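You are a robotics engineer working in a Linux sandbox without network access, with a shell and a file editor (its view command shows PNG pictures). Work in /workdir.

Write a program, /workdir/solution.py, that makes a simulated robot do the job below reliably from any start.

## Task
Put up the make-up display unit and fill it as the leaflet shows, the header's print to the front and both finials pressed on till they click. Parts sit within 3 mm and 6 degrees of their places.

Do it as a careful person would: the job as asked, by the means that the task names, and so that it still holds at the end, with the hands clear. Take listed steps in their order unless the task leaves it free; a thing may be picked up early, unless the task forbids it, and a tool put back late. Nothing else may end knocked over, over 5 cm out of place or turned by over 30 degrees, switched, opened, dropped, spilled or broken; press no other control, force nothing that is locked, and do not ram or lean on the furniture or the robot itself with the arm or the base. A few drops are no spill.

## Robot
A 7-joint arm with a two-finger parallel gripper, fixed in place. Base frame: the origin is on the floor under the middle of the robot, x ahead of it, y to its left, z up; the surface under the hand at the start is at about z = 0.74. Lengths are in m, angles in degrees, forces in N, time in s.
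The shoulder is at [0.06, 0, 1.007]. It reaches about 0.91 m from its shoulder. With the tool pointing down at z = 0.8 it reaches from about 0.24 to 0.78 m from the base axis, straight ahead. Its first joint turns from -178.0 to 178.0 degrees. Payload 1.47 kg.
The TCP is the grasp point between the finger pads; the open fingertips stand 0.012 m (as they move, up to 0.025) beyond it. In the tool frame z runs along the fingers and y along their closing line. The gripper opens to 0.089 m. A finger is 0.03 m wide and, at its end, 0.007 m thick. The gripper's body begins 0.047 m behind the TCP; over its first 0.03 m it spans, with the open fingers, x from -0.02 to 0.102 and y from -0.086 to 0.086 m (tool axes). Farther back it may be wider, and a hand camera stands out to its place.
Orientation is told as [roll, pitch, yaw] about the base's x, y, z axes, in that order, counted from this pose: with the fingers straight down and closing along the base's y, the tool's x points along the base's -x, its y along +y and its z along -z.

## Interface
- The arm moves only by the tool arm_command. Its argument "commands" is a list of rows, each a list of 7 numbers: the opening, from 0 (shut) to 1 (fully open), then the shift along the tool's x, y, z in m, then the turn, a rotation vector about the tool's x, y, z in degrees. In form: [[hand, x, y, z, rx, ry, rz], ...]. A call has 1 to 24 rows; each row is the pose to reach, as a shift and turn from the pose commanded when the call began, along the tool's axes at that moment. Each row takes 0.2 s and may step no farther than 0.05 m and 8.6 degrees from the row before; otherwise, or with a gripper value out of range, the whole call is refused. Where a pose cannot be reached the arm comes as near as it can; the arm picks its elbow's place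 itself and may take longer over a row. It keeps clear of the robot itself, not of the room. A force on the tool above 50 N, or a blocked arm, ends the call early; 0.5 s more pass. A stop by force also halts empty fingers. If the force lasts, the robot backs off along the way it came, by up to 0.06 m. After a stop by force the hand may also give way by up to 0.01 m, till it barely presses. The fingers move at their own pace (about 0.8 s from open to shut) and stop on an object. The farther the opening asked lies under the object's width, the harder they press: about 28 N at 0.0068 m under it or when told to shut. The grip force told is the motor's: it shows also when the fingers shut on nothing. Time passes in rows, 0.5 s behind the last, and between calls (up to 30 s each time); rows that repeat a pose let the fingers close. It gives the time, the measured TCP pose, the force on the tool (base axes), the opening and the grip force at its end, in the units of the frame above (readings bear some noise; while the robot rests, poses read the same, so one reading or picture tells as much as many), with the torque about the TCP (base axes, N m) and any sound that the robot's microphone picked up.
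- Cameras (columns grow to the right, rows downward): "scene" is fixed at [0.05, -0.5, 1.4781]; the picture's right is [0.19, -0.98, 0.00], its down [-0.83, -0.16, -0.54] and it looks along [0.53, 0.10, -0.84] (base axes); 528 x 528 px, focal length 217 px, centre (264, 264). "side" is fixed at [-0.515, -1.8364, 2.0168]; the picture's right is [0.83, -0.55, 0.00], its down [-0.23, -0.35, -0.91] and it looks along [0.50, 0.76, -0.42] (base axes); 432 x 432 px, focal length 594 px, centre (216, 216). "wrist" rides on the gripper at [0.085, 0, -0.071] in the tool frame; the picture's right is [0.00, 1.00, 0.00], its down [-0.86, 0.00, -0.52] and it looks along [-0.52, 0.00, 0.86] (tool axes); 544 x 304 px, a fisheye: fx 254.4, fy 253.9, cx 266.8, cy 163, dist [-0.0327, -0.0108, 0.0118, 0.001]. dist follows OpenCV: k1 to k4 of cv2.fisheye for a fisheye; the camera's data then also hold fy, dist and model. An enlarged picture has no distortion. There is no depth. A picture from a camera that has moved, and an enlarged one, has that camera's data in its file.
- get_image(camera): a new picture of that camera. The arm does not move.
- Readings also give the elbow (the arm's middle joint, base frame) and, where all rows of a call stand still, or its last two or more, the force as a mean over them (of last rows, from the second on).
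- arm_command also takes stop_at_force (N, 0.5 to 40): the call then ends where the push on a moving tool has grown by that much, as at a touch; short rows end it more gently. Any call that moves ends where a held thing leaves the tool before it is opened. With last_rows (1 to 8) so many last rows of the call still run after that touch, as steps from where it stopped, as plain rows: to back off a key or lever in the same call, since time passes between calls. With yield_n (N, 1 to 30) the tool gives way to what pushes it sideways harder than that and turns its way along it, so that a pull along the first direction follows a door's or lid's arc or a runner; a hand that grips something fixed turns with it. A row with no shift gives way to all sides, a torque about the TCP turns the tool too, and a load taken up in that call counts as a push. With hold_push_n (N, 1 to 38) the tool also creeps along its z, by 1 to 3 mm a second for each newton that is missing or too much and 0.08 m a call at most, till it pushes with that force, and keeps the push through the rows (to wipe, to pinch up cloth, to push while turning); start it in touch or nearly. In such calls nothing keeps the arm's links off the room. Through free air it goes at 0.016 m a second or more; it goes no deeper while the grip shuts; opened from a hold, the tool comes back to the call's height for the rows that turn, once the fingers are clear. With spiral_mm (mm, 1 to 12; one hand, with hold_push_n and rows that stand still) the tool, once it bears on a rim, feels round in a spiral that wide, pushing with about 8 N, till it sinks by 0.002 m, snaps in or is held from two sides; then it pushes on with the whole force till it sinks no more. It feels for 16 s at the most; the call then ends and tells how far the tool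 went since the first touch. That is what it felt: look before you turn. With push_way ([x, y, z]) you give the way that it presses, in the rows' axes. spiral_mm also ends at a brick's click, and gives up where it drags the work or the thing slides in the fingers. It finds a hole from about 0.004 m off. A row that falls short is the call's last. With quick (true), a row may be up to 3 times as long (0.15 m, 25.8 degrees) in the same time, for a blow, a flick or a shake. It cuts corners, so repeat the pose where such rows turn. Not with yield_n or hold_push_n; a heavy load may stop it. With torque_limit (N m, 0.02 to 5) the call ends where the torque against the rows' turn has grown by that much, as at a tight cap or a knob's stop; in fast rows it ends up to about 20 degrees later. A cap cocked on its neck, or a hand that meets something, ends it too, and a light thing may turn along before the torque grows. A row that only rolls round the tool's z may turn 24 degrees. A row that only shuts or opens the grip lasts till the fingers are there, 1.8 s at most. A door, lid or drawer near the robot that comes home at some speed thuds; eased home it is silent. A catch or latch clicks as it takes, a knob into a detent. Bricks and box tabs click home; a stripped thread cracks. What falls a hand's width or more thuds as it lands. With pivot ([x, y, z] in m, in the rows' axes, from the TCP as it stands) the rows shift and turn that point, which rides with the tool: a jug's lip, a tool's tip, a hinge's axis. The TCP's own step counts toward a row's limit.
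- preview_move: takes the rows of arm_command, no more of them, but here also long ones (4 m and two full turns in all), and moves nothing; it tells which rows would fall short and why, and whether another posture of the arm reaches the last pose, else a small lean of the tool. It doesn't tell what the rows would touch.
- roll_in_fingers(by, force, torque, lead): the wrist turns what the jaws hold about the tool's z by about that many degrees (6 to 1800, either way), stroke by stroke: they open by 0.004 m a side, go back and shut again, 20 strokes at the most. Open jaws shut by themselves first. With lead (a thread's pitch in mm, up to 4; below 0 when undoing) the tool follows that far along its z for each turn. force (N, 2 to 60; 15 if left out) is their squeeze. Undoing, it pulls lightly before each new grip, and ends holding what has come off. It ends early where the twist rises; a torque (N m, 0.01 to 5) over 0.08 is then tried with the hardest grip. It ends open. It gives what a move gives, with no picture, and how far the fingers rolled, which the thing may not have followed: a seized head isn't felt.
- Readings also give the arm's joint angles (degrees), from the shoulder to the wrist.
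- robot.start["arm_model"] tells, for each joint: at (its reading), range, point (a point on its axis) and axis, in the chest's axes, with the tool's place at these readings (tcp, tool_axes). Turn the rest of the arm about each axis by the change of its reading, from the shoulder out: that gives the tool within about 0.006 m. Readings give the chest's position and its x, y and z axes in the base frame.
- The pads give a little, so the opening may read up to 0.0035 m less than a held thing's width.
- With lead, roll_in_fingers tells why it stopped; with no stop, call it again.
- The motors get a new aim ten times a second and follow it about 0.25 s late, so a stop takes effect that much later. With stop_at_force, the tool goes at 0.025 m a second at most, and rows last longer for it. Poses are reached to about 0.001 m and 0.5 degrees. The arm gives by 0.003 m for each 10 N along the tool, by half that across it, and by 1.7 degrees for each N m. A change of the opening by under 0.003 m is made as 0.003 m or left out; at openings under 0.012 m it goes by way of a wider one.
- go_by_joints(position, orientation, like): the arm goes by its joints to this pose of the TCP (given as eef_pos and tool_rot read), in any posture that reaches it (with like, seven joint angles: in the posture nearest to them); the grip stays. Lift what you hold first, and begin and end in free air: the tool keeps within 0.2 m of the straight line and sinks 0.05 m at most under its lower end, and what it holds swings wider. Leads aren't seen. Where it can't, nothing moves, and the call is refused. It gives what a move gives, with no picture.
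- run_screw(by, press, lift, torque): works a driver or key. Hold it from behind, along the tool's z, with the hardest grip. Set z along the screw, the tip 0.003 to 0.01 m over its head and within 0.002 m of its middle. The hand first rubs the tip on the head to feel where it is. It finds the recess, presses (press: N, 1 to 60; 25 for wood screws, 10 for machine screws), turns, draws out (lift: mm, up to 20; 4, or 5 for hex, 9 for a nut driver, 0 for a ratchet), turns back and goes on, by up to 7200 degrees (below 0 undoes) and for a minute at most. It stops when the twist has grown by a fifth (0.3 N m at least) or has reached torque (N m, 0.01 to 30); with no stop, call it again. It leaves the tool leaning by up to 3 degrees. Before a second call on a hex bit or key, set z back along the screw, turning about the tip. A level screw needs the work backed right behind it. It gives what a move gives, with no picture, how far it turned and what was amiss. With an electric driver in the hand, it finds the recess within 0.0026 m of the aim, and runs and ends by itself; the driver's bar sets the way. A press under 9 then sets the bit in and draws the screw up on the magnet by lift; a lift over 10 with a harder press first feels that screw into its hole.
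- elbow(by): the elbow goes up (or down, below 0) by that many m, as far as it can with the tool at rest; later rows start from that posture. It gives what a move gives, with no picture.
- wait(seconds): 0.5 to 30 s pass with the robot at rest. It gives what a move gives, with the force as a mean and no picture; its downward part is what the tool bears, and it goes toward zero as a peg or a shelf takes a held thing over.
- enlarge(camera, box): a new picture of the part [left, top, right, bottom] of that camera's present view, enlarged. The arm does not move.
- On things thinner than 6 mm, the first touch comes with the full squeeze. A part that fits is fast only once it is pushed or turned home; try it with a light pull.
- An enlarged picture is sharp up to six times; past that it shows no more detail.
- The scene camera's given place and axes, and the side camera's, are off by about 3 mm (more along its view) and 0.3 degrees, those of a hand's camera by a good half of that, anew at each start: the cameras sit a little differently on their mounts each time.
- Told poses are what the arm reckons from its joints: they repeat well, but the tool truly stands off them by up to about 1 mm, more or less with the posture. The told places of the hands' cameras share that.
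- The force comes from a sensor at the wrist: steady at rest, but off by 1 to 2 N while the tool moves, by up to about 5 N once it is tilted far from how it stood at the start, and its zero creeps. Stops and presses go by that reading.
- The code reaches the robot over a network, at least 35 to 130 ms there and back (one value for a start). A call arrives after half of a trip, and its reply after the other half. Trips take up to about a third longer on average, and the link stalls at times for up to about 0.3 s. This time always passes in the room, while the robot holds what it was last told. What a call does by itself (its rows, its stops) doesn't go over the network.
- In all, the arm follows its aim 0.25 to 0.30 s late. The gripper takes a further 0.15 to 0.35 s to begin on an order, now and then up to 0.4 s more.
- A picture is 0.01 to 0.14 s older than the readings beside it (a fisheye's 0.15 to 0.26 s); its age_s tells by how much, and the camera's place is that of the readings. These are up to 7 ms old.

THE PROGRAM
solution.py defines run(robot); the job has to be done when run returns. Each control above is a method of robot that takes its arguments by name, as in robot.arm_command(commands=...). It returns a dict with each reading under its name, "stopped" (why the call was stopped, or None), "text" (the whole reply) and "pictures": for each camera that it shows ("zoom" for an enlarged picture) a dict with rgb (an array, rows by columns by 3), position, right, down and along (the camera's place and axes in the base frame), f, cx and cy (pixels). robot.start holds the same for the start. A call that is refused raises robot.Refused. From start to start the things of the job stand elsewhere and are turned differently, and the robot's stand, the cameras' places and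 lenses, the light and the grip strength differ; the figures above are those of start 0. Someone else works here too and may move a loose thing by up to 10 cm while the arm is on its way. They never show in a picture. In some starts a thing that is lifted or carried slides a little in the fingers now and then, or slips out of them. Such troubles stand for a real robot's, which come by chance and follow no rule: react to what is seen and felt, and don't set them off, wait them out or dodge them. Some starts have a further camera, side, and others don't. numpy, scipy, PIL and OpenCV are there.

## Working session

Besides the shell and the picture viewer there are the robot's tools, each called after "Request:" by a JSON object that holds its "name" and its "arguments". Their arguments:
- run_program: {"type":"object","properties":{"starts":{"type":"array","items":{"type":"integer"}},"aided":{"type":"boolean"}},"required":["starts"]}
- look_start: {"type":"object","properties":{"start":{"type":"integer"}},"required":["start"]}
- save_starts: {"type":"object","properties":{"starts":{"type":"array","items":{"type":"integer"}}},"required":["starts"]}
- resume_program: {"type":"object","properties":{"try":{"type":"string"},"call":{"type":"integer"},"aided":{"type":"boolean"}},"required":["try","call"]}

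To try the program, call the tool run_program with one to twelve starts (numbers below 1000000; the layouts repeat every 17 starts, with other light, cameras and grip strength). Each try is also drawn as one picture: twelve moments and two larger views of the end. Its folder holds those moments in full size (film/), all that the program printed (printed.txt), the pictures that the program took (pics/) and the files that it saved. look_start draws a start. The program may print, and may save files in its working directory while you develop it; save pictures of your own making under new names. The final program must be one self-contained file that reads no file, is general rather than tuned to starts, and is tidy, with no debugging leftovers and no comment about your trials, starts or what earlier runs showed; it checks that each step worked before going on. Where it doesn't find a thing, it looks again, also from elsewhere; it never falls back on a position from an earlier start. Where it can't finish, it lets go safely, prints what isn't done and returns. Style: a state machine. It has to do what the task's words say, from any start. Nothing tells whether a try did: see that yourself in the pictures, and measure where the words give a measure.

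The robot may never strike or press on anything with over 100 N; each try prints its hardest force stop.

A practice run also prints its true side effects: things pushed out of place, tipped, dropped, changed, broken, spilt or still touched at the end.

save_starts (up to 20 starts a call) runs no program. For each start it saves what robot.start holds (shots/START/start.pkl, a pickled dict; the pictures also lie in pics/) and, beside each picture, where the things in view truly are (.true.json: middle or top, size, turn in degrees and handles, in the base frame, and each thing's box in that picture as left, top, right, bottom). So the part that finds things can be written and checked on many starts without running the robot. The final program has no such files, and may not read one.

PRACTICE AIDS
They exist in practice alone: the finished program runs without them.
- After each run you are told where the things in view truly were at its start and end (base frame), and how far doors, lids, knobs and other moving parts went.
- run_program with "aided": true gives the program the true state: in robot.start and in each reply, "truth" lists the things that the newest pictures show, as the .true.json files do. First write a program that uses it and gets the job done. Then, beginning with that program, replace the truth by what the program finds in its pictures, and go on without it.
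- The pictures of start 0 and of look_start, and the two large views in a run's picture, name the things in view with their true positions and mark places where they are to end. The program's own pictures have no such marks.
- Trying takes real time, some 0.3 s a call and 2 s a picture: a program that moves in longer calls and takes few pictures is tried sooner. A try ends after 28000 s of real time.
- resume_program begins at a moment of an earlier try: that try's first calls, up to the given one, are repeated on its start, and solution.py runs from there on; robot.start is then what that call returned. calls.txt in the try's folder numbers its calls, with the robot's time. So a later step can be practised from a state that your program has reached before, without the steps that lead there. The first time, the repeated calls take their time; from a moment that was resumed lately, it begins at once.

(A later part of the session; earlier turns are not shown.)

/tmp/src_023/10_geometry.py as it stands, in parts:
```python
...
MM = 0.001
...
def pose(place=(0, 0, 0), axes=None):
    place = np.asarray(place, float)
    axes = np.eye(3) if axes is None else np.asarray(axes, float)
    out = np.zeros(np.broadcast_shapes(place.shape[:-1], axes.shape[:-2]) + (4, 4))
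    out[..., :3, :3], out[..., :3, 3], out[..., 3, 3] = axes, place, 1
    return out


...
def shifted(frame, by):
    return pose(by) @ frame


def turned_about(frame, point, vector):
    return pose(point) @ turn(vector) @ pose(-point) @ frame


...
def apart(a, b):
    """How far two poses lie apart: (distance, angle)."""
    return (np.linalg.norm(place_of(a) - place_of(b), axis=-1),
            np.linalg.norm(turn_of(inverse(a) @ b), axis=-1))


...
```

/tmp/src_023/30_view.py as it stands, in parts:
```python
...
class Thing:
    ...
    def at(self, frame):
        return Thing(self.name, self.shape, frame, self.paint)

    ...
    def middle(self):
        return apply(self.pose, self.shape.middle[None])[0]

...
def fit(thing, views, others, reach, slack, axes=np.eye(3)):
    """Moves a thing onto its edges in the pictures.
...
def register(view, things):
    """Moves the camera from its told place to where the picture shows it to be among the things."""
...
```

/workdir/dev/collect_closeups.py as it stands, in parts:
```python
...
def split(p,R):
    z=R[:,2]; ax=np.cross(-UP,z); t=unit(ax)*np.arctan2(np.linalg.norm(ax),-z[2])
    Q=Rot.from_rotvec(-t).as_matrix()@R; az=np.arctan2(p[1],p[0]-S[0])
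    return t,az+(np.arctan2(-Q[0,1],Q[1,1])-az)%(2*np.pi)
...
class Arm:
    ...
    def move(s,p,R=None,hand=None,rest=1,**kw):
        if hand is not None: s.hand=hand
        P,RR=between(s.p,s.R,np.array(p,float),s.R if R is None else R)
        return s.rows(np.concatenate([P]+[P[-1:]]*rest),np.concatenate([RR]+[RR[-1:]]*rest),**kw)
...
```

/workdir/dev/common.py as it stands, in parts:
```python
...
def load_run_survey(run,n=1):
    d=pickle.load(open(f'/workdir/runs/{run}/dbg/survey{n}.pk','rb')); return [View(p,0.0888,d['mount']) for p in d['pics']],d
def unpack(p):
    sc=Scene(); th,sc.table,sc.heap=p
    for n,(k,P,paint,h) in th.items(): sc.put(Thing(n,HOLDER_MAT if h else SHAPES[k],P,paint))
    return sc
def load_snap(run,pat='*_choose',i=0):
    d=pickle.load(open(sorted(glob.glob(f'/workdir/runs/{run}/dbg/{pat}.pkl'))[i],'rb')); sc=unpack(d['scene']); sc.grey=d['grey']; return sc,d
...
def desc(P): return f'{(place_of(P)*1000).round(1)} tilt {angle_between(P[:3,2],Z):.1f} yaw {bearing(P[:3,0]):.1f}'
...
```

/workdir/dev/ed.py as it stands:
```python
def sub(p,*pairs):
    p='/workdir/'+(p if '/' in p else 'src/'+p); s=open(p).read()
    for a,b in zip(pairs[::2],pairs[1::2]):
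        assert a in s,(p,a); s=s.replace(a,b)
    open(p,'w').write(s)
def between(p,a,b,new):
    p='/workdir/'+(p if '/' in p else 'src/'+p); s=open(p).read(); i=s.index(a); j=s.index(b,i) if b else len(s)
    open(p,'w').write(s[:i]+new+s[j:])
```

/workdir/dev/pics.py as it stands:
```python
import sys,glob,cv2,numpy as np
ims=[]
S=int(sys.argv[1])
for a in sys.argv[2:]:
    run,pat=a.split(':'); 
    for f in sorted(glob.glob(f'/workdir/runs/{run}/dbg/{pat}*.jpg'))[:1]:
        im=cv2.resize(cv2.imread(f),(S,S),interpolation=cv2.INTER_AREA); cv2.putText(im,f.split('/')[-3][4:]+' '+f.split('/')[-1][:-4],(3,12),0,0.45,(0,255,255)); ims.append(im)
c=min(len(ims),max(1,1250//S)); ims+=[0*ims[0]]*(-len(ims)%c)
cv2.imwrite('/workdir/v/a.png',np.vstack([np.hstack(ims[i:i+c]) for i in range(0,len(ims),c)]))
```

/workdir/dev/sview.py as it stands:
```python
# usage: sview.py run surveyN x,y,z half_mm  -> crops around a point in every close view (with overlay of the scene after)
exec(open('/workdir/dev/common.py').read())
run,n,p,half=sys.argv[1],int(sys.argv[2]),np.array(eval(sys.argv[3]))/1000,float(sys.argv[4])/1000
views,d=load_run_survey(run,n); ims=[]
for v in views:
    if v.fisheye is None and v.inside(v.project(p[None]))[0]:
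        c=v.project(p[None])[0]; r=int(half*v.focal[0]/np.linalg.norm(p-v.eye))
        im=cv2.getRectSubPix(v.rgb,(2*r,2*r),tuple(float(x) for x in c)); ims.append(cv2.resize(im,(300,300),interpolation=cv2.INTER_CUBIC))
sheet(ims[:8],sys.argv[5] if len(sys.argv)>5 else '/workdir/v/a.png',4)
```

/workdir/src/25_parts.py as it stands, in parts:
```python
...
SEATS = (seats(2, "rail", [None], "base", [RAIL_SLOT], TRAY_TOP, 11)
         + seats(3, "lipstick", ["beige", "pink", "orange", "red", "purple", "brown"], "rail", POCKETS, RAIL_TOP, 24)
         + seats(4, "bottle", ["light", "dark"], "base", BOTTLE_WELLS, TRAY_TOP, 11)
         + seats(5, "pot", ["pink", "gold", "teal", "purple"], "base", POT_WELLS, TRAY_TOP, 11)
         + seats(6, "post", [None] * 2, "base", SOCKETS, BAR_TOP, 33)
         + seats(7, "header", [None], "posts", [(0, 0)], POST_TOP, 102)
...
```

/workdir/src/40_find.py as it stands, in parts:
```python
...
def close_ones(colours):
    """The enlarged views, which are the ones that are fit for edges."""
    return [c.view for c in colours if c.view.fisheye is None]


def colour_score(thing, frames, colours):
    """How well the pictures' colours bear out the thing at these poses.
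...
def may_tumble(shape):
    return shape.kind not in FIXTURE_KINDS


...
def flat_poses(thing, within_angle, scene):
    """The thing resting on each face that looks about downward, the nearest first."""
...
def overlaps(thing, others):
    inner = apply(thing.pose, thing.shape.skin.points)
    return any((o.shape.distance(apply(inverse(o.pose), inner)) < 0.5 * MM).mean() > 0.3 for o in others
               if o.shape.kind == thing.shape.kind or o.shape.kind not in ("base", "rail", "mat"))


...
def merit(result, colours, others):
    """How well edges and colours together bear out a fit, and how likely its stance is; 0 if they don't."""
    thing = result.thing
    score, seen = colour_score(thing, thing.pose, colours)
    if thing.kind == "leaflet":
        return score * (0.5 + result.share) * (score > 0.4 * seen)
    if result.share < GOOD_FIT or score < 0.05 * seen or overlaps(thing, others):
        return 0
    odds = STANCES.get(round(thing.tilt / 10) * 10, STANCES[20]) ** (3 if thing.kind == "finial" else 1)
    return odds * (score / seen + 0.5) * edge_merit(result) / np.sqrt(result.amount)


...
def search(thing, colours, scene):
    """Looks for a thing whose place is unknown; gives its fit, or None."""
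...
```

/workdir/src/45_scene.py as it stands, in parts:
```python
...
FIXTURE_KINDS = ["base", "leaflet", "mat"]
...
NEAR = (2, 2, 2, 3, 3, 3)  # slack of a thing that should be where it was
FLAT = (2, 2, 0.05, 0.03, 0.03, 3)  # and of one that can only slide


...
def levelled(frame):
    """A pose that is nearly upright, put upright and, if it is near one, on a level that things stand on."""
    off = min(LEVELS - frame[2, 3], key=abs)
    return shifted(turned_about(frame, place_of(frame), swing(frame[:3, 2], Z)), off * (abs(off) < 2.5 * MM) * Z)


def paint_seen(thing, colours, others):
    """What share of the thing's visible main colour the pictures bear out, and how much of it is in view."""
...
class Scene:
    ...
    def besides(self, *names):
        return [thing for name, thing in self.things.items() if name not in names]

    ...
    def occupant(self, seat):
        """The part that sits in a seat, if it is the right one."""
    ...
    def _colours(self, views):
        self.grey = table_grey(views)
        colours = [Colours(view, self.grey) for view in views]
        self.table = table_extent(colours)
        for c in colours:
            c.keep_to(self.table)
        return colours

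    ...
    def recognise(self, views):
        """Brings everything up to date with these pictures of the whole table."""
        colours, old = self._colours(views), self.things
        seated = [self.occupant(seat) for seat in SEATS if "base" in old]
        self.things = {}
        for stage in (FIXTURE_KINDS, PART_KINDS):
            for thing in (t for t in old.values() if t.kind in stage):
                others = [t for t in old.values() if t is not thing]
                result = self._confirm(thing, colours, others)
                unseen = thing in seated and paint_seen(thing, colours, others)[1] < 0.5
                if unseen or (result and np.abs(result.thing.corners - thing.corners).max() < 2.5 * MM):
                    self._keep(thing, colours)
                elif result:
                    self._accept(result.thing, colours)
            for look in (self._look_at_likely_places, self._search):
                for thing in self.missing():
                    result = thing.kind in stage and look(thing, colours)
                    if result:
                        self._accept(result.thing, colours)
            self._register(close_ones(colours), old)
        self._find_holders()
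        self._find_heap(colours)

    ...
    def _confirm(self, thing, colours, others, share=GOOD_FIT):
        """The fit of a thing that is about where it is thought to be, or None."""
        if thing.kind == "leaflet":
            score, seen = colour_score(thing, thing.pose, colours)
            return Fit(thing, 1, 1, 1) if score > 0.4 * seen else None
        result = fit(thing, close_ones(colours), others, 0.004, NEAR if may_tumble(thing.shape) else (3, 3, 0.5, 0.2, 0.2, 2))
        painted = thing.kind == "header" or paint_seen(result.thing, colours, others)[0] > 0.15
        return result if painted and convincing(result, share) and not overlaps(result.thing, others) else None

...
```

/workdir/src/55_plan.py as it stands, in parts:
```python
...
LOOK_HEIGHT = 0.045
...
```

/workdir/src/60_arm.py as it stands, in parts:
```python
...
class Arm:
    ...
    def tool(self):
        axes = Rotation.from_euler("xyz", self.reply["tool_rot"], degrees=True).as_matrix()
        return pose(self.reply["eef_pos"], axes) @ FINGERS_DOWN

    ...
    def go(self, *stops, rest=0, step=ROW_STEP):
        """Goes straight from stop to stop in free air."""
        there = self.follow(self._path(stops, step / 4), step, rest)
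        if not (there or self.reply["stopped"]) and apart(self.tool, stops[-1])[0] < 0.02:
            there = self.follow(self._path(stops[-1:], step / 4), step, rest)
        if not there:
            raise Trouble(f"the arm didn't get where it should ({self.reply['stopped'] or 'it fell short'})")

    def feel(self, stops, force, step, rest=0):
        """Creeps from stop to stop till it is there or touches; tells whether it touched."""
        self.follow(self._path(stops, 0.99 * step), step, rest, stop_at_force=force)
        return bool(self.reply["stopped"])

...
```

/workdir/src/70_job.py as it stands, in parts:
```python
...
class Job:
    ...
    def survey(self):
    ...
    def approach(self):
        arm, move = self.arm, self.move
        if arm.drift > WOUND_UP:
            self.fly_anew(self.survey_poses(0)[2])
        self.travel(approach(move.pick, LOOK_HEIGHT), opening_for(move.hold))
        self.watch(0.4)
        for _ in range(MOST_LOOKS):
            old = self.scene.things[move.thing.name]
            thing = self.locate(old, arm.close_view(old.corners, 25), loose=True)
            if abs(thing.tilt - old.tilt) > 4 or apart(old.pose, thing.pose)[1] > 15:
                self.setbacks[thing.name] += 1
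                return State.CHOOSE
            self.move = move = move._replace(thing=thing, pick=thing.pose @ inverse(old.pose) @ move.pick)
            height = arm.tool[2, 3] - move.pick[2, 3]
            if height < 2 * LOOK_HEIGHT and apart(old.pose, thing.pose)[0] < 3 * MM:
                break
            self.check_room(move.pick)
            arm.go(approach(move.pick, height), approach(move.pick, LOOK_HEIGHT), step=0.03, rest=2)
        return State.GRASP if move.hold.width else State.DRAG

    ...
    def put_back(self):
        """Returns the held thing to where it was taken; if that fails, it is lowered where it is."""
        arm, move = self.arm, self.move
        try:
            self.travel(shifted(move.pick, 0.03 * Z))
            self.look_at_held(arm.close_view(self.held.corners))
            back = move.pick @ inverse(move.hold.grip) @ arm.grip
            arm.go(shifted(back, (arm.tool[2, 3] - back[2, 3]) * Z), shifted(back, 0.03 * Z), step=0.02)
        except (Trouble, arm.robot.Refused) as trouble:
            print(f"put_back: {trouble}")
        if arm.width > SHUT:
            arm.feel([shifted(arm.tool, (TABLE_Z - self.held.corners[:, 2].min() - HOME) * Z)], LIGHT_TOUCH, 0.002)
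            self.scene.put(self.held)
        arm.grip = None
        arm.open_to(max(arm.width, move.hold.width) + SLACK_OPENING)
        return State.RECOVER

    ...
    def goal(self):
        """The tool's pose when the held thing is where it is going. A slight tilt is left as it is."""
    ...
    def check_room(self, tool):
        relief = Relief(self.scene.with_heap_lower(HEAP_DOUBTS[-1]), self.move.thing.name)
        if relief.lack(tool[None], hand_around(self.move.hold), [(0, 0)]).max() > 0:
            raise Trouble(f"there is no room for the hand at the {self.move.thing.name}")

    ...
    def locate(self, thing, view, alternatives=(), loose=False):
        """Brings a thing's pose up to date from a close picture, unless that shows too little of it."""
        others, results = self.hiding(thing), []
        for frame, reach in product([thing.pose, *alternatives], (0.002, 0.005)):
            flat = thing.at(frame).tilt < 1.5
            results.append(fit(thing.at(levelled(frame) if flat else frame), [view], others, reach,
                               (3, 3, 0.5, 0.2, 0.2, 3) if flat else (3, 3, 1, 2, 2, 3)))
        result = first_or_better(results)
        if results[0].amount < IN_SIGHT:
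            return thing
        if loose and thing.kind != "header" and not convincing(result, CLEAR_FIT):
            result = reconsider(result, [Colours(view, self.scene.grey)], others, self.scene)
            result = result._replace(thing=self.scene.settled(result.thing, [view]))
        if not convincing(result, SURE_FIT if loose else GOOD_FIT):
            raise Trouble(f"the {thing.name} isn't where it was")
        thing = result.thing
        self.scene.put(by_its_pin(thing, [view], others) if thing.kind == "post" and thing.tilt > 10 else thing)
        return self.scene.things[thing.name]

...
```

```bash
cd /workdir && grep -E '^(!!|@@|   plan|   locate rail|   held|     rail)' runs/029_start43/log.txt | cut -c1-150 | head -50; grep -B3 "didn't close" runs/029_start43/log.txt | cut -c1-200 | head -4
```

```text
     rail [378.4 295.7 740. ] tilt 0.0 yaw 85.7
   plan rail -> rail mark 12.1 lean 0 w 0.035 grip [ 0.  0. 38.] q7 -43/-86 cpu 0.4
   locate rail [378.8 295.4 739.7] tilt 0.0 yaw 85.8 moved [ 0.5 -0.4 -0.3] share 0.89/0.85/136
   locate rail [378.5 295.5 739.8] tilt 0.0 yaw 85.9 moved [-0.4  0.1  0.1] share 0.86/0.84/136
@@ DROP rail at 0.33 [424.7 213.2 805.9] tilt 0.2 yaw -92.7
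!! TROUBLE (practice drop) rail
     rail [359.2 222.1 760.1] tilt 92.7 yaw 101.1
   plan rail -> None mark 5.0 lean 90 w 0.032 grip [ 13. -28.  16.] q7 -20/135 cpu 5.6
   locate rail [357.5 226.9 761.1] tilt 91.6 yaw 101.1 moved [-1.8  4.8  1.3] share 0.84/0.80/58
   locate rail [357.5 226.7 758.3] tilt 91.2 yaw 101.1 moved [ 0.  -0.1 -2.6] share 0.81/0.72/71
!! TROUBLE the fingers didn't close on the rail
     rail [358.8 222.1 760.4] tilt 93.3 yaw 101.1
   plan rail -> None mark 4.9 lean 90 w 0.032 grip [ 13. -28.  16.] q7 -20/135 cpu 4.2
   locate rail [357.5 226.6 761.3] tilt 92.1 yaw 101.1 moved [-1.4  4.6  1.2] share 0.84/0.74/58
   locate rail [357.3 226.6 758.6] tilt 91.7 yaw 101.1 moved [-0.2 -0.1 -2.5] share 0.81/0.69/71
!! TROUBLE the fingers didn't close on the rail
     rail [358.4 222.  760.3] tilt 93.1 yaw 101.1
   plan rail -> None mark 4.9 lean 90 w 0.032 grip [ 13. -28.  16.] q7 -20/135 cpu 4.2
   locate rail [356.7 226.4 761.3] tilt 92.2 yaw 101.1 moved [-1.7  4.4  1.2] share 0.84/0.76/56
   locate rail [357.4 225.5 759. ] tilt 92.3 yaw 101.1 moved [ 0.6 -0.9 -2.3] share 0.82/0.63/71
!! TROUBLE the fingers didn't close on the rail
     rail [357.4 225.5 759. ] tilt 92.3 yaw 101.1
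   plan rail -> None mark 4.1 lean 90 w 0.032 grip [ 13. -28.  16.] q7 -21/127 cpu 2.8
   locate rail [356.4 227.7 760.7] tilt 91.4 yaw 101.1 moved [-1.   2.2  2. ] share 0.85/0.84/60
!! TROUBLE the fingers didn't close on the rail
     rail [357.9 222.  760.4] tilt 93.1 yaw 101.1
   plan rail -> None mark 4.9 lean 90 w 0.032 grip [ 13. -28.  16.] q7 -20/135 cpu 3.9
   locate rail [356.2 226.5 761.2] tilt 92.1 yaw 101.1 moved [-1.7  4.6  1. ] share 0.84/0.76/56
   locate rail [356.4 226.2 758.4] tilt 91.7 yaw 101.0 moved [ 0.2 -0.3 -2.6] share 0.81/0.70/72
!! TROUBLE the fingers didn't close on the rail
     rail [356.3 221.2 757.5] tilt 90.0 yaw -79.4
   plan rail -> None mark 4.3 lean 90 w 0.032 grip [ 13. -28.  16.] q7 -23/127 cpu 2.5
   locate rail [355.5 224.9 759.9] tilt 90.3 yaw -79.0 moved [-0.8  3.6  2.4] share 0.80/0.76/58
   locate rail [355.5 226.  758.2] tilt 90.2 yaw -79.0 moved [-0.   1.1 -1.7] share 0.80/0.74/71
   held foot shift [-0.97  0.56 -5.21] turn [0.57 0.09 0.36] share 0.57/0.49/26 ok=True
!! TROUBLE the rail didn't meet the ground where it should
   held foot shift [-0.8  -0.62  6.12] turn [-0.59 -0.89 -0.69] share 0.74/0.73/19 ok=True
     rail [355.9 223.3 757.5] tilt 90.0 yaw 100.4
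   plan rail -> None mark 4.3 lean 90 w 0.032 grip [ 13. -28.  16.] q7 -23/127 cpu 2.8
   locate rail [355.3 226.5 759.9] tilt 89.9 yaw 100.8 moved [-0.6  3.1  2.5] share 0.82/0.78/59
   locate rail [354.9 227.9 758.2] tilt 89.8 yaw 100.8 moved [-0.4  1.3 -1.7] share 0.78/0.70/71
   held foot shift [-0.49  0.15 -0.21] turn [0.06 0.41 0.12] share 0.53/0.32/26 ok=True
!! TROUBLE the rail didn't meet the ground where it should
   held foot shift [ 0.15 -0.29  3.12] turn [-0.48  0.31 -0.1 ] share 0.74/0.74/19 ok=True
     rail [355.5 226.  757.5] tilt 90.0 yaw 100.3
   plan rail -> None mark 4.3 lean 90 w 0.032 grip [ 13. -28.  16.] q7 -23/127 cpu 3.1
   locate rail [355.1 228.8 760. ] tilt 90.2 yaw 100.7 moved [-0.4  2.6  2.5] share 0.77/0.71/60
   locate rail [354.6 230.6 758.3] tilt 90.2 yaw 100.7 moved [-0.4  1.8 -1.7] share 0.79/0.71/71
   held foot shift [-0.54 -0.11  2.06] turn [-0.1  -0.05 -0.12] share 0.74/0.75/19 ok=True
   locate rail [469.8 308.5 835.4] tilt 90.0 yaw 168.1 moved [-1.8  0.5 -2.8] share 0.84/0.85/18
#97 arm_command {'stop_at_force': 6.0, 'n': 6, 'last': [0.4607, 0.0186, -0.0006, 0.0195, -0.0858, -0.1136, 0.0153]} -> t151.5 p[0.3387, 0.2349, 0.7863] r[1.5, -43.6, -80.0] F[0.5, 0.5, 0.5] w0.0408 q[
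#98 arm_command {'n': 1, 'last': [0.0, -0.0, 0.0, 0.0, 0.0, 0.0, 0.0]} -> t152.7 p[0.3387, 0.235, 0.7865] r[1.5, -43.6, -80.0] F[0.6, 0.5, 0.9] w0.0352 q[26, 27, 33, 123, -42, 78, -14] stop=None | mea
#99 arm_command {'n': 1, 'last': [0.4607, 0.0, 0.0, 0.0, 0.0, 0.0, 0.0]} -> t153.9 p[0.3387, 0.235, 0.7865] r[1.5, -43.6, -80.0] F[0.6, 0.6, 0.6] w0.0404 q[26, 27, 33, 123, -42, 78, -14] stop=None | m
!! TROUBLE the fingers didn't close on the rail
```

```bash
cd /workdir && ls runs/029_start43/dbg | grep rail | head -30 | tr '\n' ' '; python3 dev/sview.py 029_start43 2 357,226,760 120 /workdir/v/b.png; python3 dev/pics.py 400 $(ls runs/029_start43/dbg | grep -E 'rail|held' | sed -n '3,4p;12,15p' | sed 's/.jpg//; s/^/029_start43:/'); python3 - <<'EOF'
import cv2,numpy as np
a=cv2.imread('/workdir/v/a.png'); b=cv2.imread('/workdir/v/b.png'); W=max(a.shape[1],b.shape[1])
cv2.imwrite('/workdir/v/a.png',np.vstack([np.pad(i,((0,0),(0,W-i.shape[1]),(0,0))) for i in (b,a)]))
EOF
```

```text
0046_rail.jpg 0048_rail.jpg 0093_rail.jpg 0095_rail.jpg 0134_rail.jpg 0136_rail.jpg 0175_rail.jpg 0177_rail.jpg 0216_rail.jpg 0255_rail.jpg 0257_rail.jpg 0296_rail.jpg 0298_rail.jpg 0351_rail.jpg 0353_rail.jpg 0406_rail.jpg 0408_rail.jpg 0423_rail.jpg 
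```

View /workdir/v/a.png

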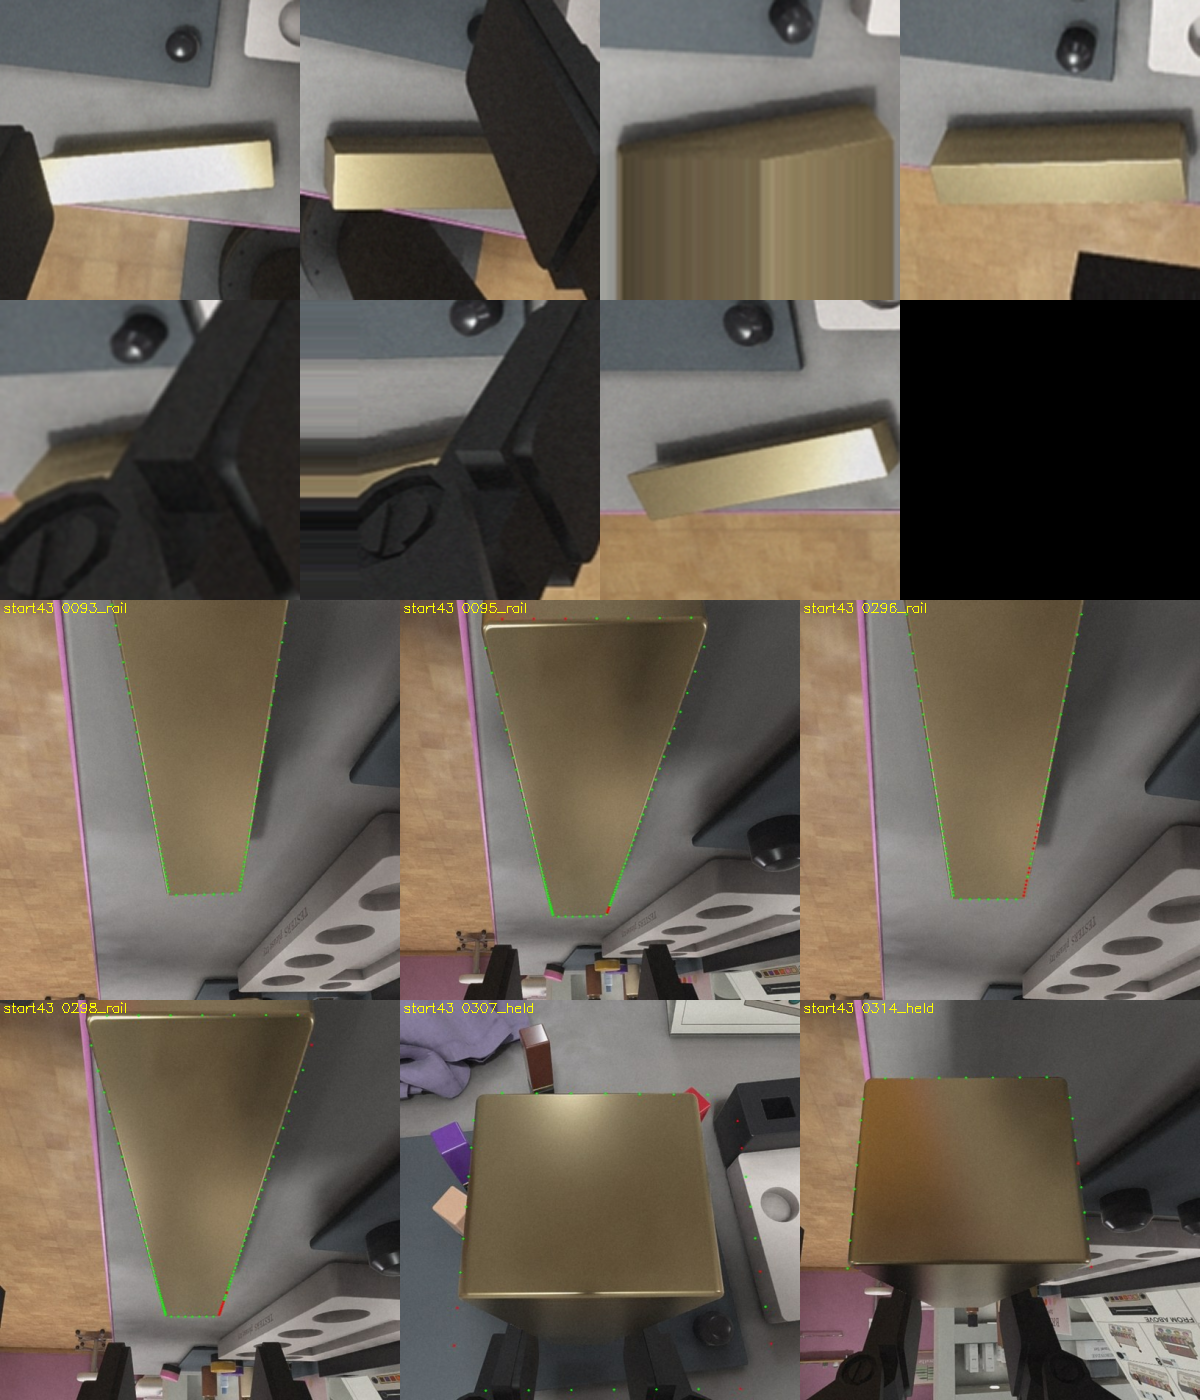

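```bash
cd /workdir && ls runs/029_start45/dbg/surv*; cat > /tmp/b1.py <<'EOF'
exec(open('/workdir/dev/common.py').read())
def check(f):
    run=f.split('/')[3]; n=int(re.search(r'survey(\d+)',f)[1]); views,d=load_run_survey(run,n); sc=unpack(d['scene'])
    if len(sc.things)<5: return
    cols=sc._colours(views); out=[]
    for t in sc.besides():
        if t.kind in FIXTURE_KINDS:
            o=sc.besides(t.name)
            if t.kind=='leaflet': s,se=colour_score(t,t.pose,cols); out.append('L %.2f'%(s/se)); continue
            r=fit(t,close_ones(cols),o,0.004,(3,3,.5,.2,.2,2)); out.append('%s %.2f/%.2f p%.2f %s%s'%(t.kind,r.share,r.weakest,paint_seen(r.thing,cols,o)[0],'OVERLAP'*bool(overlaps(r.thing,o)),'' if sc._confirm(t,cols,o) else ' **'))
    print(run,n,' | '.join(out),flush=True)
for p in sys.argv[1:]:
    for f in sorted(glob.glob(p)): check(f)
EOF
python3 /tmp/b1.py '/workdir/runs/029_start45/dbg/survey*.pk' '/workdir/runs/022_*/dbg/survey*.pk' '/workdir/runs/029_start4[67]/dbg/survey[3-9].pk' '/workdir/runs/028_*/dbg/survey*.pk'
```

```text
runs/029_start45/dbg/survey1.pk
runs/029_start45/dbg/survey2.pk
runs/029_start45/dbg/survey3.pk
runs/029_start45/dbg/survey4.pk
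runs/029_start45/dbg/survey5.pk
runs/029_start45/dbg/survey6.pk
runs/029_start45/dbg/survey7.pk
runs/029_start45/dbg/survey8.pk
runs/029_start45/dbg/survey9.pk
029_start45 2 base 0.42/0.35 p0.80  | L 0.74 | mat 0.37/0.35 p0.94  | mat 0.53/0.41 p0.72 
029_start45 3 base 0.38/0.35 p0.81  | L 0.76 | mat 0.35/0.29 p0.96  | mat 0.46/0.39 p0.72 
029_start45 4 base 0.46/0.38 p0.80  | L 0.74 | mat 0.39/0.30 p0.94  | mat 0.53/0.40 p0.75 
029_start45 5 base 0.42/0.38 p0.77  | L 0.76 | mat 0.38/0.35 p0.92  | mat 0.49/0.39 p0.64 
029_start45 6 base 0.33/0.30 p0.80  | L 0.75 | mat 0.37/0.32 p0.94  | mat 0.36/0.29 p0.80 
029_start45 7 base 0.33/0.26 p0.81  ** | L 0.75 | mat 0.44/0.41 p0.92  | mat 0.50/0.41 p0.76 
029_start45 8 L 0.76 | mat 0.45/0.33 p0.93  | mat 0.42/0.39 p0.84 
029_start45 9 L 0.74 | mat 0.43/0.33 p0.94  | mat 0.40/0.32 p0.78 
022_start11 2 base 0.61/0.56 p0.81  | L 0.73 | mat 0.45/0.33 p0.96  | mat 0.55/0.50 p0.63 
022_start11 3 base 0.49/0.48 p0.82  | L 0.72 | mat 0.52/0.37 p0.96  | mat 0.42/0.35 p0.67 
022_start11 4 base 0.54/0.44 p0.79  | L 0.73 | mat 0.48/0.36 p0.96  | mat 0.52/0.35 p0.89 
022_start12 2 base 0.63/0.54 p0.82  | L 0.81 | mat 0.66/0.60 p0.91  | mat 0.61/0.46 p0.94 
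022_start14 2 base 0.52/0.48 p0.78  | L 0.51 | mat 0.52/0.44 p0.96  | mat 0.45/0.40 p0.91 
022_start15 2 base 0.66/0.57 p0.82  | L 0.76 | mat 0.51/0.41 p0.87  | mat 0.54/0.50 p0.68 
022_start15 3 base 0.64/0.55 p0.84  | L 0.78 | mat 0.52/0.45 p0.87  | mat 0.58/0.51 p0.72 
022_start15 4 base 0.55/0.49 p0.82  | L 0.75 | mat 0.55/0.51 p0.93  | mat 0.51/0.29 p0.92 
022_start19 2 base 0.65/0.59 p0.78  | L 0.69 | mat 0.56/0.44 p0.97  | mat 0.56/0.51 p0.74 
022_start19 3 base 0.68/0.65 p0.78  | L 0.66 | mat 0.69/0.63 p0.98  | mat 0.67/0.55 p0.95 
022_start21 2 base 0.46/0.39 p0.68  | L 0.60 | mat 0.45/0.31 p0.97  | mat 0.47/0.29 p0.93 
022_start23 2 base 0.66/0.60 p0.76  | L 0.81 | mat 0.72/0.59 p0.97  | mat 0.61/0.57 p0.97 
029_start46 3 base 0.70/0.66 p0.81  | L 0.73 | mat 0.55/0.46 p0.77  | mat 0.65/0.56 p0.81 
029_start46 4 base 0.53/0.47 p0.80  | L 0.75 | mat 0.49/0.45 p0.93  | mat 0.55/0.50 p0.88 
029_start46 5 base 0.59/0.50 p0.81  | L 0.76 | mat 0.55/0.47 p0.94  | mat 0.54/0.40 p0.87 
029_start46 6 base 0.63/0.60 p0.81  | L 0.74 | mat 0.55/0.47 p0.95  | mat 0.58/0.53 p0.83 
029_start46 7 base 0.61/0.50 p0.80  | L 0.76 | mat 0.59/0.52 p0.96  | mat 0.59/0.49 p0.81 
029_start46 8 base 0.64/0.59 p0.80  | L 0.74 | mat 0.57/0.47 p0.95  | mat 0.57/0.44 p0.87 
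029_start46 9 base 0.58/0.52 p0.81  | L 0.74 | mat 0.50/0.39 p0.93  | mat 0.61/0.53 p0.85 
029_start47 3 base 0.62/0.51 p0.80  | L 0.73 | mat 0.60/0.52 p0.97  | mat 0.63/0.55 p0.89 
029_start47 4 base 0.66/0.63 p0.79  | L 0.74 | mat 0.67/0.64 p0.98  | mat 0.63/0.56 p0.87 
029_start47 5 base 0.63/0.55 p0.80  | L 0.74 | mat 0.69/0.65 p0.95  | mat 0.65/0.59 p0.84 
029_start47 6 base 0.62/0.55 p0.82  | L 0.73 | mat 0.52/0.45 p0.92  | mat 0.61/0.48 p0.96 
028_start27 1 base 0.59/0.55 p0.80  | L 0.80 | mat 0.67/0.55 p0.97  | mat 0.58/0.51 p0.82 
028_start27 2 base 0.54/0.47 p0.80  | L 0.84 | mat 0.60/0.41 p0.96  | mat 0.23/0.10 p0.81  **
028_start27 3 base 0.58/0.47 p0.81  | L 0.88 | mat 0.72/0.67 p0.97  | mat 0.47/0.31 p0.88 
028_start27 4 base 0.56/0.47 p0.80  | L 0.83 | mat 0.58/0.48 p0.97  | mat 0.46/0.38 p0.90 
028_start27 5 base 0.54/0.50 p0.81  | L 0.82 | mat 0.55/0.51 p0.97  | mat 0.52/0.45 p0.89 
028_start27 6 base 0.53/0.48 p0.82  | L 0.82 | mat 0.61/0.54 p0.96  | mat 0.54/0.44 p0.86 
```

```bash
cd /workdir && cat > /tmp/e1.py <<'EOF'
exec(open('/workdir/dev/ed.py').read())
sub('45_scene.py','''        seated = [self.occupant(seat) for seat in SEATS if "base" in old]
        self.things = {}
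''','''        seated = [self.occupant(seat) for seat in SEATS if "base" in old]
        for view in close_ones(colours):
            register(view, self.besides("leaflet"))
        self.things = {}
''','''        result = fit(thing, close_ones(colours), others, 0.004, NEAR if may_tumble(thing.shape) else (3, 3, 0.5, 0.2, 0.2, 2))
''','''        slack, share = (NEAR, share) if may_tumble(thing.shape) else (SETTLED, 0.75 * share)
        result = fit(thing, close_ones(colours), others, 0.004, slack)
''','''FLAT = (2, 2, 0.05, 0.03, 0.03, 3)  # and of one that can only slide
''','''SETTLED = (3, 3, 0.5, 0.2, 0.2, 3)  # of one that stands firm
FLAT = (2, 2, 0.05, 0.03, 0.03, 3)  # and of one that can only slide
''')
sub('70_job.py','''            flat = thing.at(frame).tilt < 1.5
            results.append(fit(thing.at(levelled(frame) if flat else frame), [view], others, reach,
                               (3, 3, 0.5, 0.2, 0.2, 3) if flat else (3, 3, 1, 2, 2, 3)))
''','''            frame, slack = (levelled(frame), SETTLED) if thing.at(frame).tilt < 1.5 else (frame, (3, 3, 1, 2, 2, 3))
            results.append(fit(thing.at(frame), [view], others, reach, slack))
''','''            height = arm.tool[2, 3] - move.pick[2, 3]
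            if height < 2 * LOOK_HEIGHT and apart(old.pose, thing.pose)[0] < 3 * MM:
                break
            self.check_room(move.pick)
            arm.go(approach(move.pick, height), approach(move.pick, LOOK_HEIGHT), step=0.03, rest=2)
''','''            height = arm.tool[2, 3] - move.pick[2, 3]
            if height < 2 * LOOK_HEIGHT and apart(arm.tool, approach(move.pick, height))[0] < 4 * MM:
                break
            self.check_room(move.pick)
            arm.come_down_to(approach(move.pick, LOOK_HEIGHT), step=0.03, rest=2)
''','''            arm.go(shifted(back, (arm.tool[2, 3] - back[2, 3]) * Z), shifted(back, 0.03 * Z), step=0.02)
''','''            arm.come_down_to(shifted(back, 0.03 * Z), step=0.02)
''')
sub('60_arm.py','''    def feel(self''','''    def come_down_to(self, goal, **options):
        """Goes level till it is over the goal, and then straight down."""
        self.go(shifted(goal, (self.tool[2, 3] - goal[2, 3]) * Z), goal, **options)

    def feel(self''')
EOF
python3 /tmp/e1.py; sed -i 's/cols=sc._colours(views); out=\[\]/cols=sc._colours(views); out=[]; [register(v,sc.besides("leaflet")) for v in close_ones(cols)]; out.append("cam %.1f"%max(np.linalg.norm(v.eye-place_of(v.told))*1000 for v in views))/' /tmp/b1.py; python3 /tmp/b1.py '/workdir/runs/029_start45/dbg/survey[2-7].pk' '/workdir/runs/022_start21/dbg/survey*.pk' '/workdir/runs/028_*/dbg/survey2.pk'
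cat > /tmp/r1.py <<'EOF'
exec(open('/workdir/dev/common.py').read())
for run,n in (('029_start43',2),('029_start43',4),('023_start27',2),('023_start17',2),('029_start41',2),('029_start46',3),('029_start46',2)):
    views,d=load_run_survey(run,n)
    try: sc=unpack(load_run_survey(run,n+1)[1]['scene'])
    except Exception: continue
    fs=sorted(glob.glob(f'/workdir/runs/{run}/dbg/*_choose.pkl')); sv=sorted(glob.glob(f'/workdir/runs/{run}/dbg/*_survey.pkl'))[n-1]
    sc,_=load_snap(run,os.path.basename([f for f in fs if f>sv][0])[:-4]); t=sc.things['rail']; o=sc.besides('rail')
    cols=sc._colours(views); zs=close_ones(cols); [register(v,sc.besides('leaflet','rail')) for v in zs]
    print(run,n,desc(t.pose))
    for a in (0,90,180,270):
        r0=t.at(turned_about(t.pose,t.middle,a*t.pose[:3,0])); r1=fit(r0,zs,o,0.004,(6,6,3,6,6,15)); fl=flat_poses(r0,45,sc)[0]; r2=fit(t.at(fl),zs,o,0.004,FLAT)
        print('   free tilt %3.0f z %.1f %.2f/%.2f/%.0f merit %.2f'%(r1.thing.tilt,r1.thing.middle[2]*1000,*r1[1:],merit(r1,cols,o)),'| flat z %.1f %.2f/%.2f/%.0f merit %.2f'%(r2.thing.middle[2]*1000,*r2[1:],merit(r2,cols,o)))
EOF
python3 /tmp/r1.py
```

```text
029_start45 2 cam 1.9 | base 0.61/0.52 p0.81  | L 0.74 | mat 0.57/0.52 p0.94  | mat 0.68/0.62 p0.73 
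029_start45 3 cam 2.0 | base 0.67/0.62 p0.82  | L 0.76 | mat 0.65/0.59 p0.96  | mat 0.67/0.63 p0.73 
029_start45 4 cam 1.7 | base 0.73/0.69 p0.80  | L 0.74 | mat 0.68/0.65 p0.94  | mat 0.68/0.62 p0.75 
029_start45 5 cam 1.5 | base 0.68/0.63 p0.77  | L 0.76 | mat 0.68/0.63 p0.92  | mat 0.69/0.63 p0.64 
029_start45 6 cam 2.1 | base 0.57/0.54 p0.80  | L 0.75 | mat 0.65/0.60 p0.94  | mat 0.64/0.46 p0.80 
029_start45 7 cam 1.6 | base 0.57/0.53 p0.80  | L 0.75 | mat 0.68/0.63 p0.92  | mat 0.63/0.62 p0.76 
022_start21 2 cam 1.7 | base 0.62/0.59 p0.69  | L 0.60 | mat 0.63/0.51 p0.97  | mat 0.70/0.65 p0.93 
028_start27 2 cam 1.6 | base 0.73/0.69 p0.81  | L 0.84 | mat 0.75/0.72 p0.97  | mat 0.30/0.08 p0.81  **
029_start43 2 [359.2 222.1 760.1] tilt 92.7 yaw 101.1
   free tilt  93 z 757.0 0.59/0.46/346 merit 6.02 | flat z 757.5 0.50/0.37/346 merit 4.22
   free tilt   1 z 756.7 0.40/0.28/591 merit 3.39 | flat z 756.0 0.40/0.28/608 merit 3.35
   free tilt  89 z 758.5 0.41/0.34/624 merit 3.98 | flat z 757.5 0.38/0.31/579 merit 3.24
   free tilt 179 z 757.0 0.61/0.52/336 merit 5.20 | flat z 756.0 0.57/0.44/346 merit 4.26
029_start43 4 [358.4 222.  760.3] tilt 93.1 yaw 101.1
   free tilt  93 z 756.9 0.59/0.49/344 merit 6.15 | flat z 757.5 0.49/0.37/346 merit 4.06
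   free tilt   1 z 756.8 0.40/0.26/591 merit 3.15 | flat z 756.0 0.40/0.25/610 merit 2.98
   free tilt  88 z 758.5 0.42/0.33/619 merit 4.00 | flat z 757.5 0.39/0.32/584 merit 3.37
   free tilt 178 z 757.2 0.64/0.57/336 merit 5.61 | flat z 756.0 0.58/0.47/347 merit 4.45
023_start27 2 [551.7 190.8 765.4] tilt 90.0 yaw 164.1
   free tilt  90 z 765.1 0.81/0.78/695 merit 16.02 | flat z 765.5 0.80/0.76/688 merit 15.51
   free tilt 176 z 766.0 0.64/0.60/433 merit 6.60 | flat z 764.0 0.35/0.22/512 merit 1.23
   free tilt  90 z 765.3 0.60/0.47/792 merit 9.22 | flat z 765.5 0.59/0.47/798 merit 9.12
   free tilt   5 z 765.2 0.37/0.26/910 merit 2.66 | flat z 764.0 0.27/0.23/981 merit 0.00
023_start17 2 [605.2 256.1 782.4] tilt 134.5 yaw -139.6
   free tilt 135 z 771.2 0.84/0.79/459 merit 12.83 | flat z 765.5 0.20/0.10/561 merit 0.00
   free tilt 140 z 771.1 0.76/0.62/475 merit 10.28 | flat z 764.0 0.20/0.16/424 merit 0.00
   free tilt  45 z 771.2 0.51/0.39/841 merit 6.58 | flat z 765.5 0.22/0.17/617 merit 0.00
   free tilt  39 z 771.3 0.51/0.35/813 merit 6.05 | flat z 764.0 0.15/0.12/789 merit 0.00
029_start41 2 [527.2 308.3 748. ] tilt 0.0 yaw -88.0
   free tilt   0 z 765.0 0.60/0.54/719 merit 10.97 | flat z 764.0 0.54/0.47/719 merit 9.10
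   free tilt  91 z 765.5 0.36/0.27/461 merit 2.17 | flat z 765.5 0.30/0.22/565 merit 0.00
   free tilt 179 z 765.0 0.45/0.33/426 merit 2.84 | flat z 764.0 0.42/0.29/416 merit 2.27
   free tilt  92 z 764.7 0.35/0.20/549 merit 1.34 | flat z 765.5 0.35/0.20/553 merit 1.47
029_start46 3 [377.3 237.9 748. ] tilt 0.0 yaw -120.4
   free tilt   0 z 763.5 0.71/0.67/708 merit 13.89 | flat z 764.0 0.69/0.64/707 merit 13.13
   free tilt  89 z 761.6 0.69/0.54/331 merit 7.34 | flat z 765.5 0.32/0.21/416 merit 0.00
   free tilt 179 z 763.2 0.49/0.44/346 merit 3.58 | flat z 764.0 0.49/0.38/377 merit 3.18
   free tilt  89 z 765.6 0.30/0.25/682 merit 0.00 | flat z 765.5 0.29/0.21/683 merit 0.00
029_start46 2 [354.5 281.1 748. ] tilt 0.0 yaw 130.4
   free tilt   0 z 763.8 0.75/0.73/642 merit 14.96 | flat z 764.0 0.74/0.71/638 merit 14.45
   free tilt  90 z 765.1 0.40/0.37/519 merit 3.94 | flat z 765.5 0.38/0.37/509 merit 3.65
   free tilt 180 z 763.9 0.59/0.52/340 merit 4.79 | flat z 764.0 0.58/0.51/339 merit 4.67
   free tilt  88 z 764.7 0.46/0.36/375 merit 3.94 | flat z 765.5 0.40/0.29/435 merit 2.74
```

```bash
cd /workdir && cat > /tmp/e1.py <<'EOF'
exec(open('/workdir/dev/ed.py').read())
sub('40_find.py','''** (3 if thing.kind == "finial" else 1)''','''** {"finial": 3, "rail": 0}.get(thing.kind, 1)''')
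EOF
python3 /tmp/e1.py; grep -E '^     (first|second) mat' runs/028_start27/log.txt | head -6; grep -E '^#(50[3-9]) ' runs/028_start27/log.txt | cut -c1-260; echo; grep -E '^(!!|@@|   plan|   locate purple|     purple lip)' runs/029_start41/log.txt | cut -c1-150 | head -60
```

```text
     first mat [583.4 269.1 740. ] tilt 0.0 yaw -90.3
     second mat [ 604.3 -316.9  740. ] tilt 0.0 yaw -93.7
     first mat [583.4 269.1 740. ] tilt 0.0 yaw -90.3
     second mat [ 607.4 -290.5  740. ] tilt 0.0 yaw -92.3
     first mat [583.4 269.1 740. ] tilt 0.0 yaw -90.3
     second mat [ 607.4 -290.5  740. ] tilt 0.0 yaw -92.3
#503 arm_command {'n': 3, 'last': [0.0, 0.0027, -0.0019, -0.0058, -0.6, 0.9, 0.0031]} -> t760.8 p[0.6432, -0.1252, 0.9248] r[0.4, 0.8, 178.6] F[-0.1, 0.4, -1.0] w0.0243 q[-20, 26, 10, 90, -5, 64, -8] stop=None | mean force: [-0.1, 0.36, -0.86] joints allow a t
#504 arm_command {'n': 1, 'last': [0.0, 0.0, -0.0, 0.0, 0.0, 0.0, 0.0]} -> t761.6 p[0.6432, -0.1252, 0.9247] r[0.4, 0.8, 178.6] F[0.1, 0.4, -1.1] w0.0243 q[-20, 26, 10, 90, -5, 64, -8] stop=None | mean force: [-0.09, 0.32, -0.95] joints allow a turn about the 
#505 arm_command {'n': 10, 'last': [0.0, -0.0142, 0.292, 0.0187, -0.2163, -0.0905, 2.1549]} -> t764.3 p[0.623, -0.417, 0.9099] r[0.9, 0.8, 176.5] F[-0.1, 0.2, -1.0] w0.0243 q[-38, 55, 3, 45, -3, 80, -32] stop=None | mean force: [-0.1, 0.25, -0.88] joints allow
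#506 enlarge [176, 103, 360, 287]
#507 arm_command {'n': 1, 'last': [0.0, -0.0009, -0.0, 0.0031, 0.3432, -0.0865, 0.0548]} -> t765.9 p[0.6219, -0.4164, 0.9059] r[0.8, 0.7, 176.6] F[-0.3, 0.4, -0.7] w0.0243 q[-38, 54, 3, 46, -3, 79, -32] stop=None | joints allow a turn about the tool's z of: [2
#508 arm_command {'stop_at_force': 3.0, 'n': 21, 'last': [0.0, -0.0005, -0.0006, 0.0402, 0.0, -0.0, -0.0]} -> t769.3 p[0.6224, -0.4169, 0.8854] r[1.0, 0.8, 176.6] F[-0.2, 0.2, 0.4] w0.0243 q[-38, 54, 3, 50, -3, 75, -32] stop=stopped in row 14: the force on the
#509 arm_command {'n': 1, 'last': [0.3742, 0.0, 0.0, -0.0, 0.0, 0.0, 0.0]} -> t770.7 p[0.6223, -0.4169, 0.8853] r[0.5, 1.1, 176.6] F[-0.1, 0.5, -0.3] w0.0335 q[-38, 54, 3, 50, -3, 75, -32] stop=None | mean force: [-0.05, 0.55, 0.08] joints allow a turn about t

     purple lipstick [566.1 217.2 748. ] tilt 0.0 yaw 2.8
   plan rail -> rail mark 12.0 lean 0 w 0.035 grip [ 0.  0. 38.] q7 -51/-87 cpu 0.4
@@ DROP rail at 0.16 [530.4 303.7 859.8] tilt 0.2 yaw -92.0
!! TROUBLE (practice drop) rail
     purple lipstick [609.7 221.6 757.5] tilt 90.0 yaw 157.7
   plan rail -> rail mark 11.3 lean 0 w 0.035 grip [ 0.  0. 38.] q7 -59/-87 cpu 0.4
   plan beige lipstick -> beige lipstick mark 9.3 lean 15 w 0.019 grip [ 0. -6. 70.] q7 42/19 cpu 0.8
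@@ DROP beige lipstick at 0.71 [599.3 216.7 841.8] tilt 0.4 yaw -89.7
!! TROUBLE (practice drop) beige lipstick
     purple lipstick [609.7 221.6 757.5] tilt 90.0 yaw 157.7
   plan orange lipstick -> orange lipstick mark 9.0 lean 15 w 0.019 grip [  0. -10.  78.] q7 -6/9 cpu 0.8
   plan red lipstick -> red lipstick mark 10.5 lean 0 w 0.019 grip [ 0.  0. 67.] q7 36/92 cpu 0.9
   plan brown lipstick -> brown lipstick mark 12.8 lean 0 w 0.019 grip [ 0.  0. 67.] q7 13/-4 cpu 0.9
   plan pink lipstick -> None mark 5.3 lean 75 w 0.019 grip [  0. -21.  55.] q7 -94/141 cpu 3.7
   plan pink lipstick -> pink lipstick mark 9.5 lean 15 w 0.019 grip [-0. 14. 62.] q7 9/-63 cpu 0.8
   plan purple lipstick -> None mark 5.0 lean 90 w 0.019 grip [  0. -18.  66.] q7 26/145 cpu 2.2
   locate purple lipstick [609.7 221.6 757.5] tilt 90.0 yaw 157.7 moved [0. 0. 0.] share 0.33/0.24/70
!! TROUBLE the purple lipstick isn't where it was
     purple lipstick [609.7 221.6 757.5] tilt 90.0 yaw 157.7
   plan purple lipstick -> None mark 5.0 lean 90 w 0.019 grip [  0. -18.  66.] q7 26/145 cpu 2.3
   locate purple lipstick [609.7 221.6 757.5] tilt 90.0 yaw 157.7 moved [0. 0. 0.] share 0.38/0.24/70
!! TROUBLE the purple lipstick isn't where it was
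     purple lipstick [609.7 221.6 757.5] tilt 90.0 yaw 157.7
   plan purple lipstick -> None mark 5.0 lean 90 w 0.019 grip [  0. -18.  66.] q7 26/145 cpu 2.2
   locate purple lipstick [609.7 221.6 757.5] tilt 90.0 yaw 157.7 moved [0. 0. 0.] share 0.32/0.23/70
!! TROUBLE the purple lipstick isn't where it was
     purple lipstick [609.7 221.6 757.5] tilt 90.0 yaw 157.7
   plan purple lipstick -> None mark 5.0 lean 90 w 0.019 grip [  0. -18.  66.] q7 26/145 cpu 2.0
   locate purple lipstick [609.7 221.6 757.5] tilt 90.0 yaw 157.7 moved [0. 0. 0.] share 0.29/0.22/70
!! TROUBLE the purple lipstick isn't where it was
     purple lipstick [609.7 221.6 757.5] tilt 90.0 yaw 157.7
   plan purple lipstick -> None mark 5.0 lean 90 w 0.019 grip [  0. -18.  66.] q7 26/145 cpu 2.1
   locate purple lipstick [608.1 222.9 757.5] tilt 90.0 yaw -99.1 moved [-1.7  0.5 -0. ] share 0.45/0.26/70
   locate purple lipstick [609.5 223.2 757.5] tilt 90.0 yaw 52.0 moved [1.5 0.4 0. ] share 0.62/0.32/70
@@ DROP purple lipstick at 0.71 [488.  289.2 793.9] tilt 34.5 yaw -149.7
!! TROUBLE (practice drop) purple lipstick
     purple lipstick [502.3 239.1 757.5] tilt 90.0 yaw 79.1
   plan purple lipstick -> None mark 5.6 lean 60 w 0.0185 grip [  0. -22.  28.] q7 56/142 cpu 2.3
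   locate purple lipstick [502.4 238.7 758.1] tilt 90.1 yaw -25.6 moved [-0.1 -0.4  0.6] share 0.87/0.87/62
   locate purple lipstick [502.5 238.  757.9] tilt 90.0 yaw -2.4 moved [ 0.2 -0.7 -0.2] share 0.88/0.87/58
   locate purple lipstick [510.1 295.1 747.9] tilt 0.0 yaw -160.4 moved [ 0.1  0.5 -0.9] share 0.75/0.75/70
   plan purple lipstick -> purple lipstick mark 9.1 lean 0 w 0.019 grip [ 0.  0. 67.] q7 14/89 cpu 0.7
   locate purple lipstick [509.7 294.8 747.8] tilt 0.0 yaw -159.8 moved [-0.3 -0.4 -0.1] share 0.87/0.83/70
   locate purple lipstick [579.2 -12.9 760.7] tilt 0.0 yaw -179.3 moved [ 0.4 -1.   0.6] share 0.83/0.83/26
   plan beige lipstick -> None mark 5.8 lean 90 w 0.019 grip [-0. 21. 50.] q7 -20/91 cpu 4.0
   plan beige lipstick -> beige lipstick mark 2.6 lean 30 w 0.019 grip [-0. 19. 63.] q7 141/-50 cpu 0.3
   plan light bottle -> light bottle mark 12.8 lean 0 w 0.022600000000000002 grip [ 0.  0. 88.] q7 -0/-60 cpu 1.4
@@ DROP light bottle at 0.70 [570.   10.8 870.7] tilt 0.4 yaw -47.3
!! TROUBLE (practice drop) light bottle
     purple lipstick [579.2 -12.9 760.7] tilt 0.0 yaw -179.3
   plan dark bottle -> None mark 4.5 lean 60 w 0.022600000000000002 grip [-0. 22. 81.] q7 -120/33 cpu 3.8
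@@ DROP dark bottle at 0.09 [ 456.4 -320.6  802.6] tilt 86.5 yaw -97.3
!! TROUBLE (practice drop) dark bottle
     purple lipstick [579.2 -12.9 760.7] tilt 0.0 yaw -179.3
   plan dark bottle -> None mark 3.3 lean 45 w 0.029 grip [-0. 21. 51.] q7 -126/-14 cpu 3.6
   plan dark bottle -> dark bottle mark 12.5 lean 0 w 0.022600000000000002 grip [ 0.  0. 88.] q7 5/81 cpu 1.3
   plan light bottle -> None mark 2.7 lean 75 w 0.029 grip [  0. -21.  44.] q7 -135/141 cpu 1.6
!! TROUBLE the hand met something on its way down to the light bottle
     purple lipstick [579.2 -12.9 760.7] tilt 0.0 yaw -179.3
   plan light bottle -> light bottle mark -0.2 lean 15 w 0.022600000000000002 grip [ -0.  17. 100.] q7 136/-12 cpu 0.5
```

```bash
cd /workdir && ls runs/029_start41/dbg | grep purple_lip | tr '\n' ' '; python3 dev/sview.py 029_start41 2 610,222,757 60 /workdir/v/b.png; python3 dev/pics.py 400 $(ls runs/029_start41/dbg | grep -E 'purple_lip' | sed -n '1p;5,6p' | sed 's/.jpg//; s/^/029_start41:/'); cat > dev/stack.py <<'EOF'
import cv2,numpy as np
a=cv2.imread('/workdir/v/a.png'); b=cv2.imread('/workdir/v/b.png'); W=max(a.shape[1],b.shape[1])
cv2.imwrite('/workdir/v/a.png',np.vstack([np.pad(i,((0,0),(0,W-i.shape[1]),(0,0))) for i in (b,a)]))
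EOF
python3 dev/stack.py
```

```text
0253_purple_lipstick.jpg 0286_purple_lipstick.jpg 0319_purple_lipstick.jpg 0352_purple_lipstick.jpg 0385_purple_lipstick.jpg 0387_purple_lipstick.jpg 0431_purple_lipstick.jpg 0433_purple_lipstick.jpg 0448_purple_lipstick.jpg 0453_purple_lipstick.jpg 0468_purple_lipstick.jpg 
```

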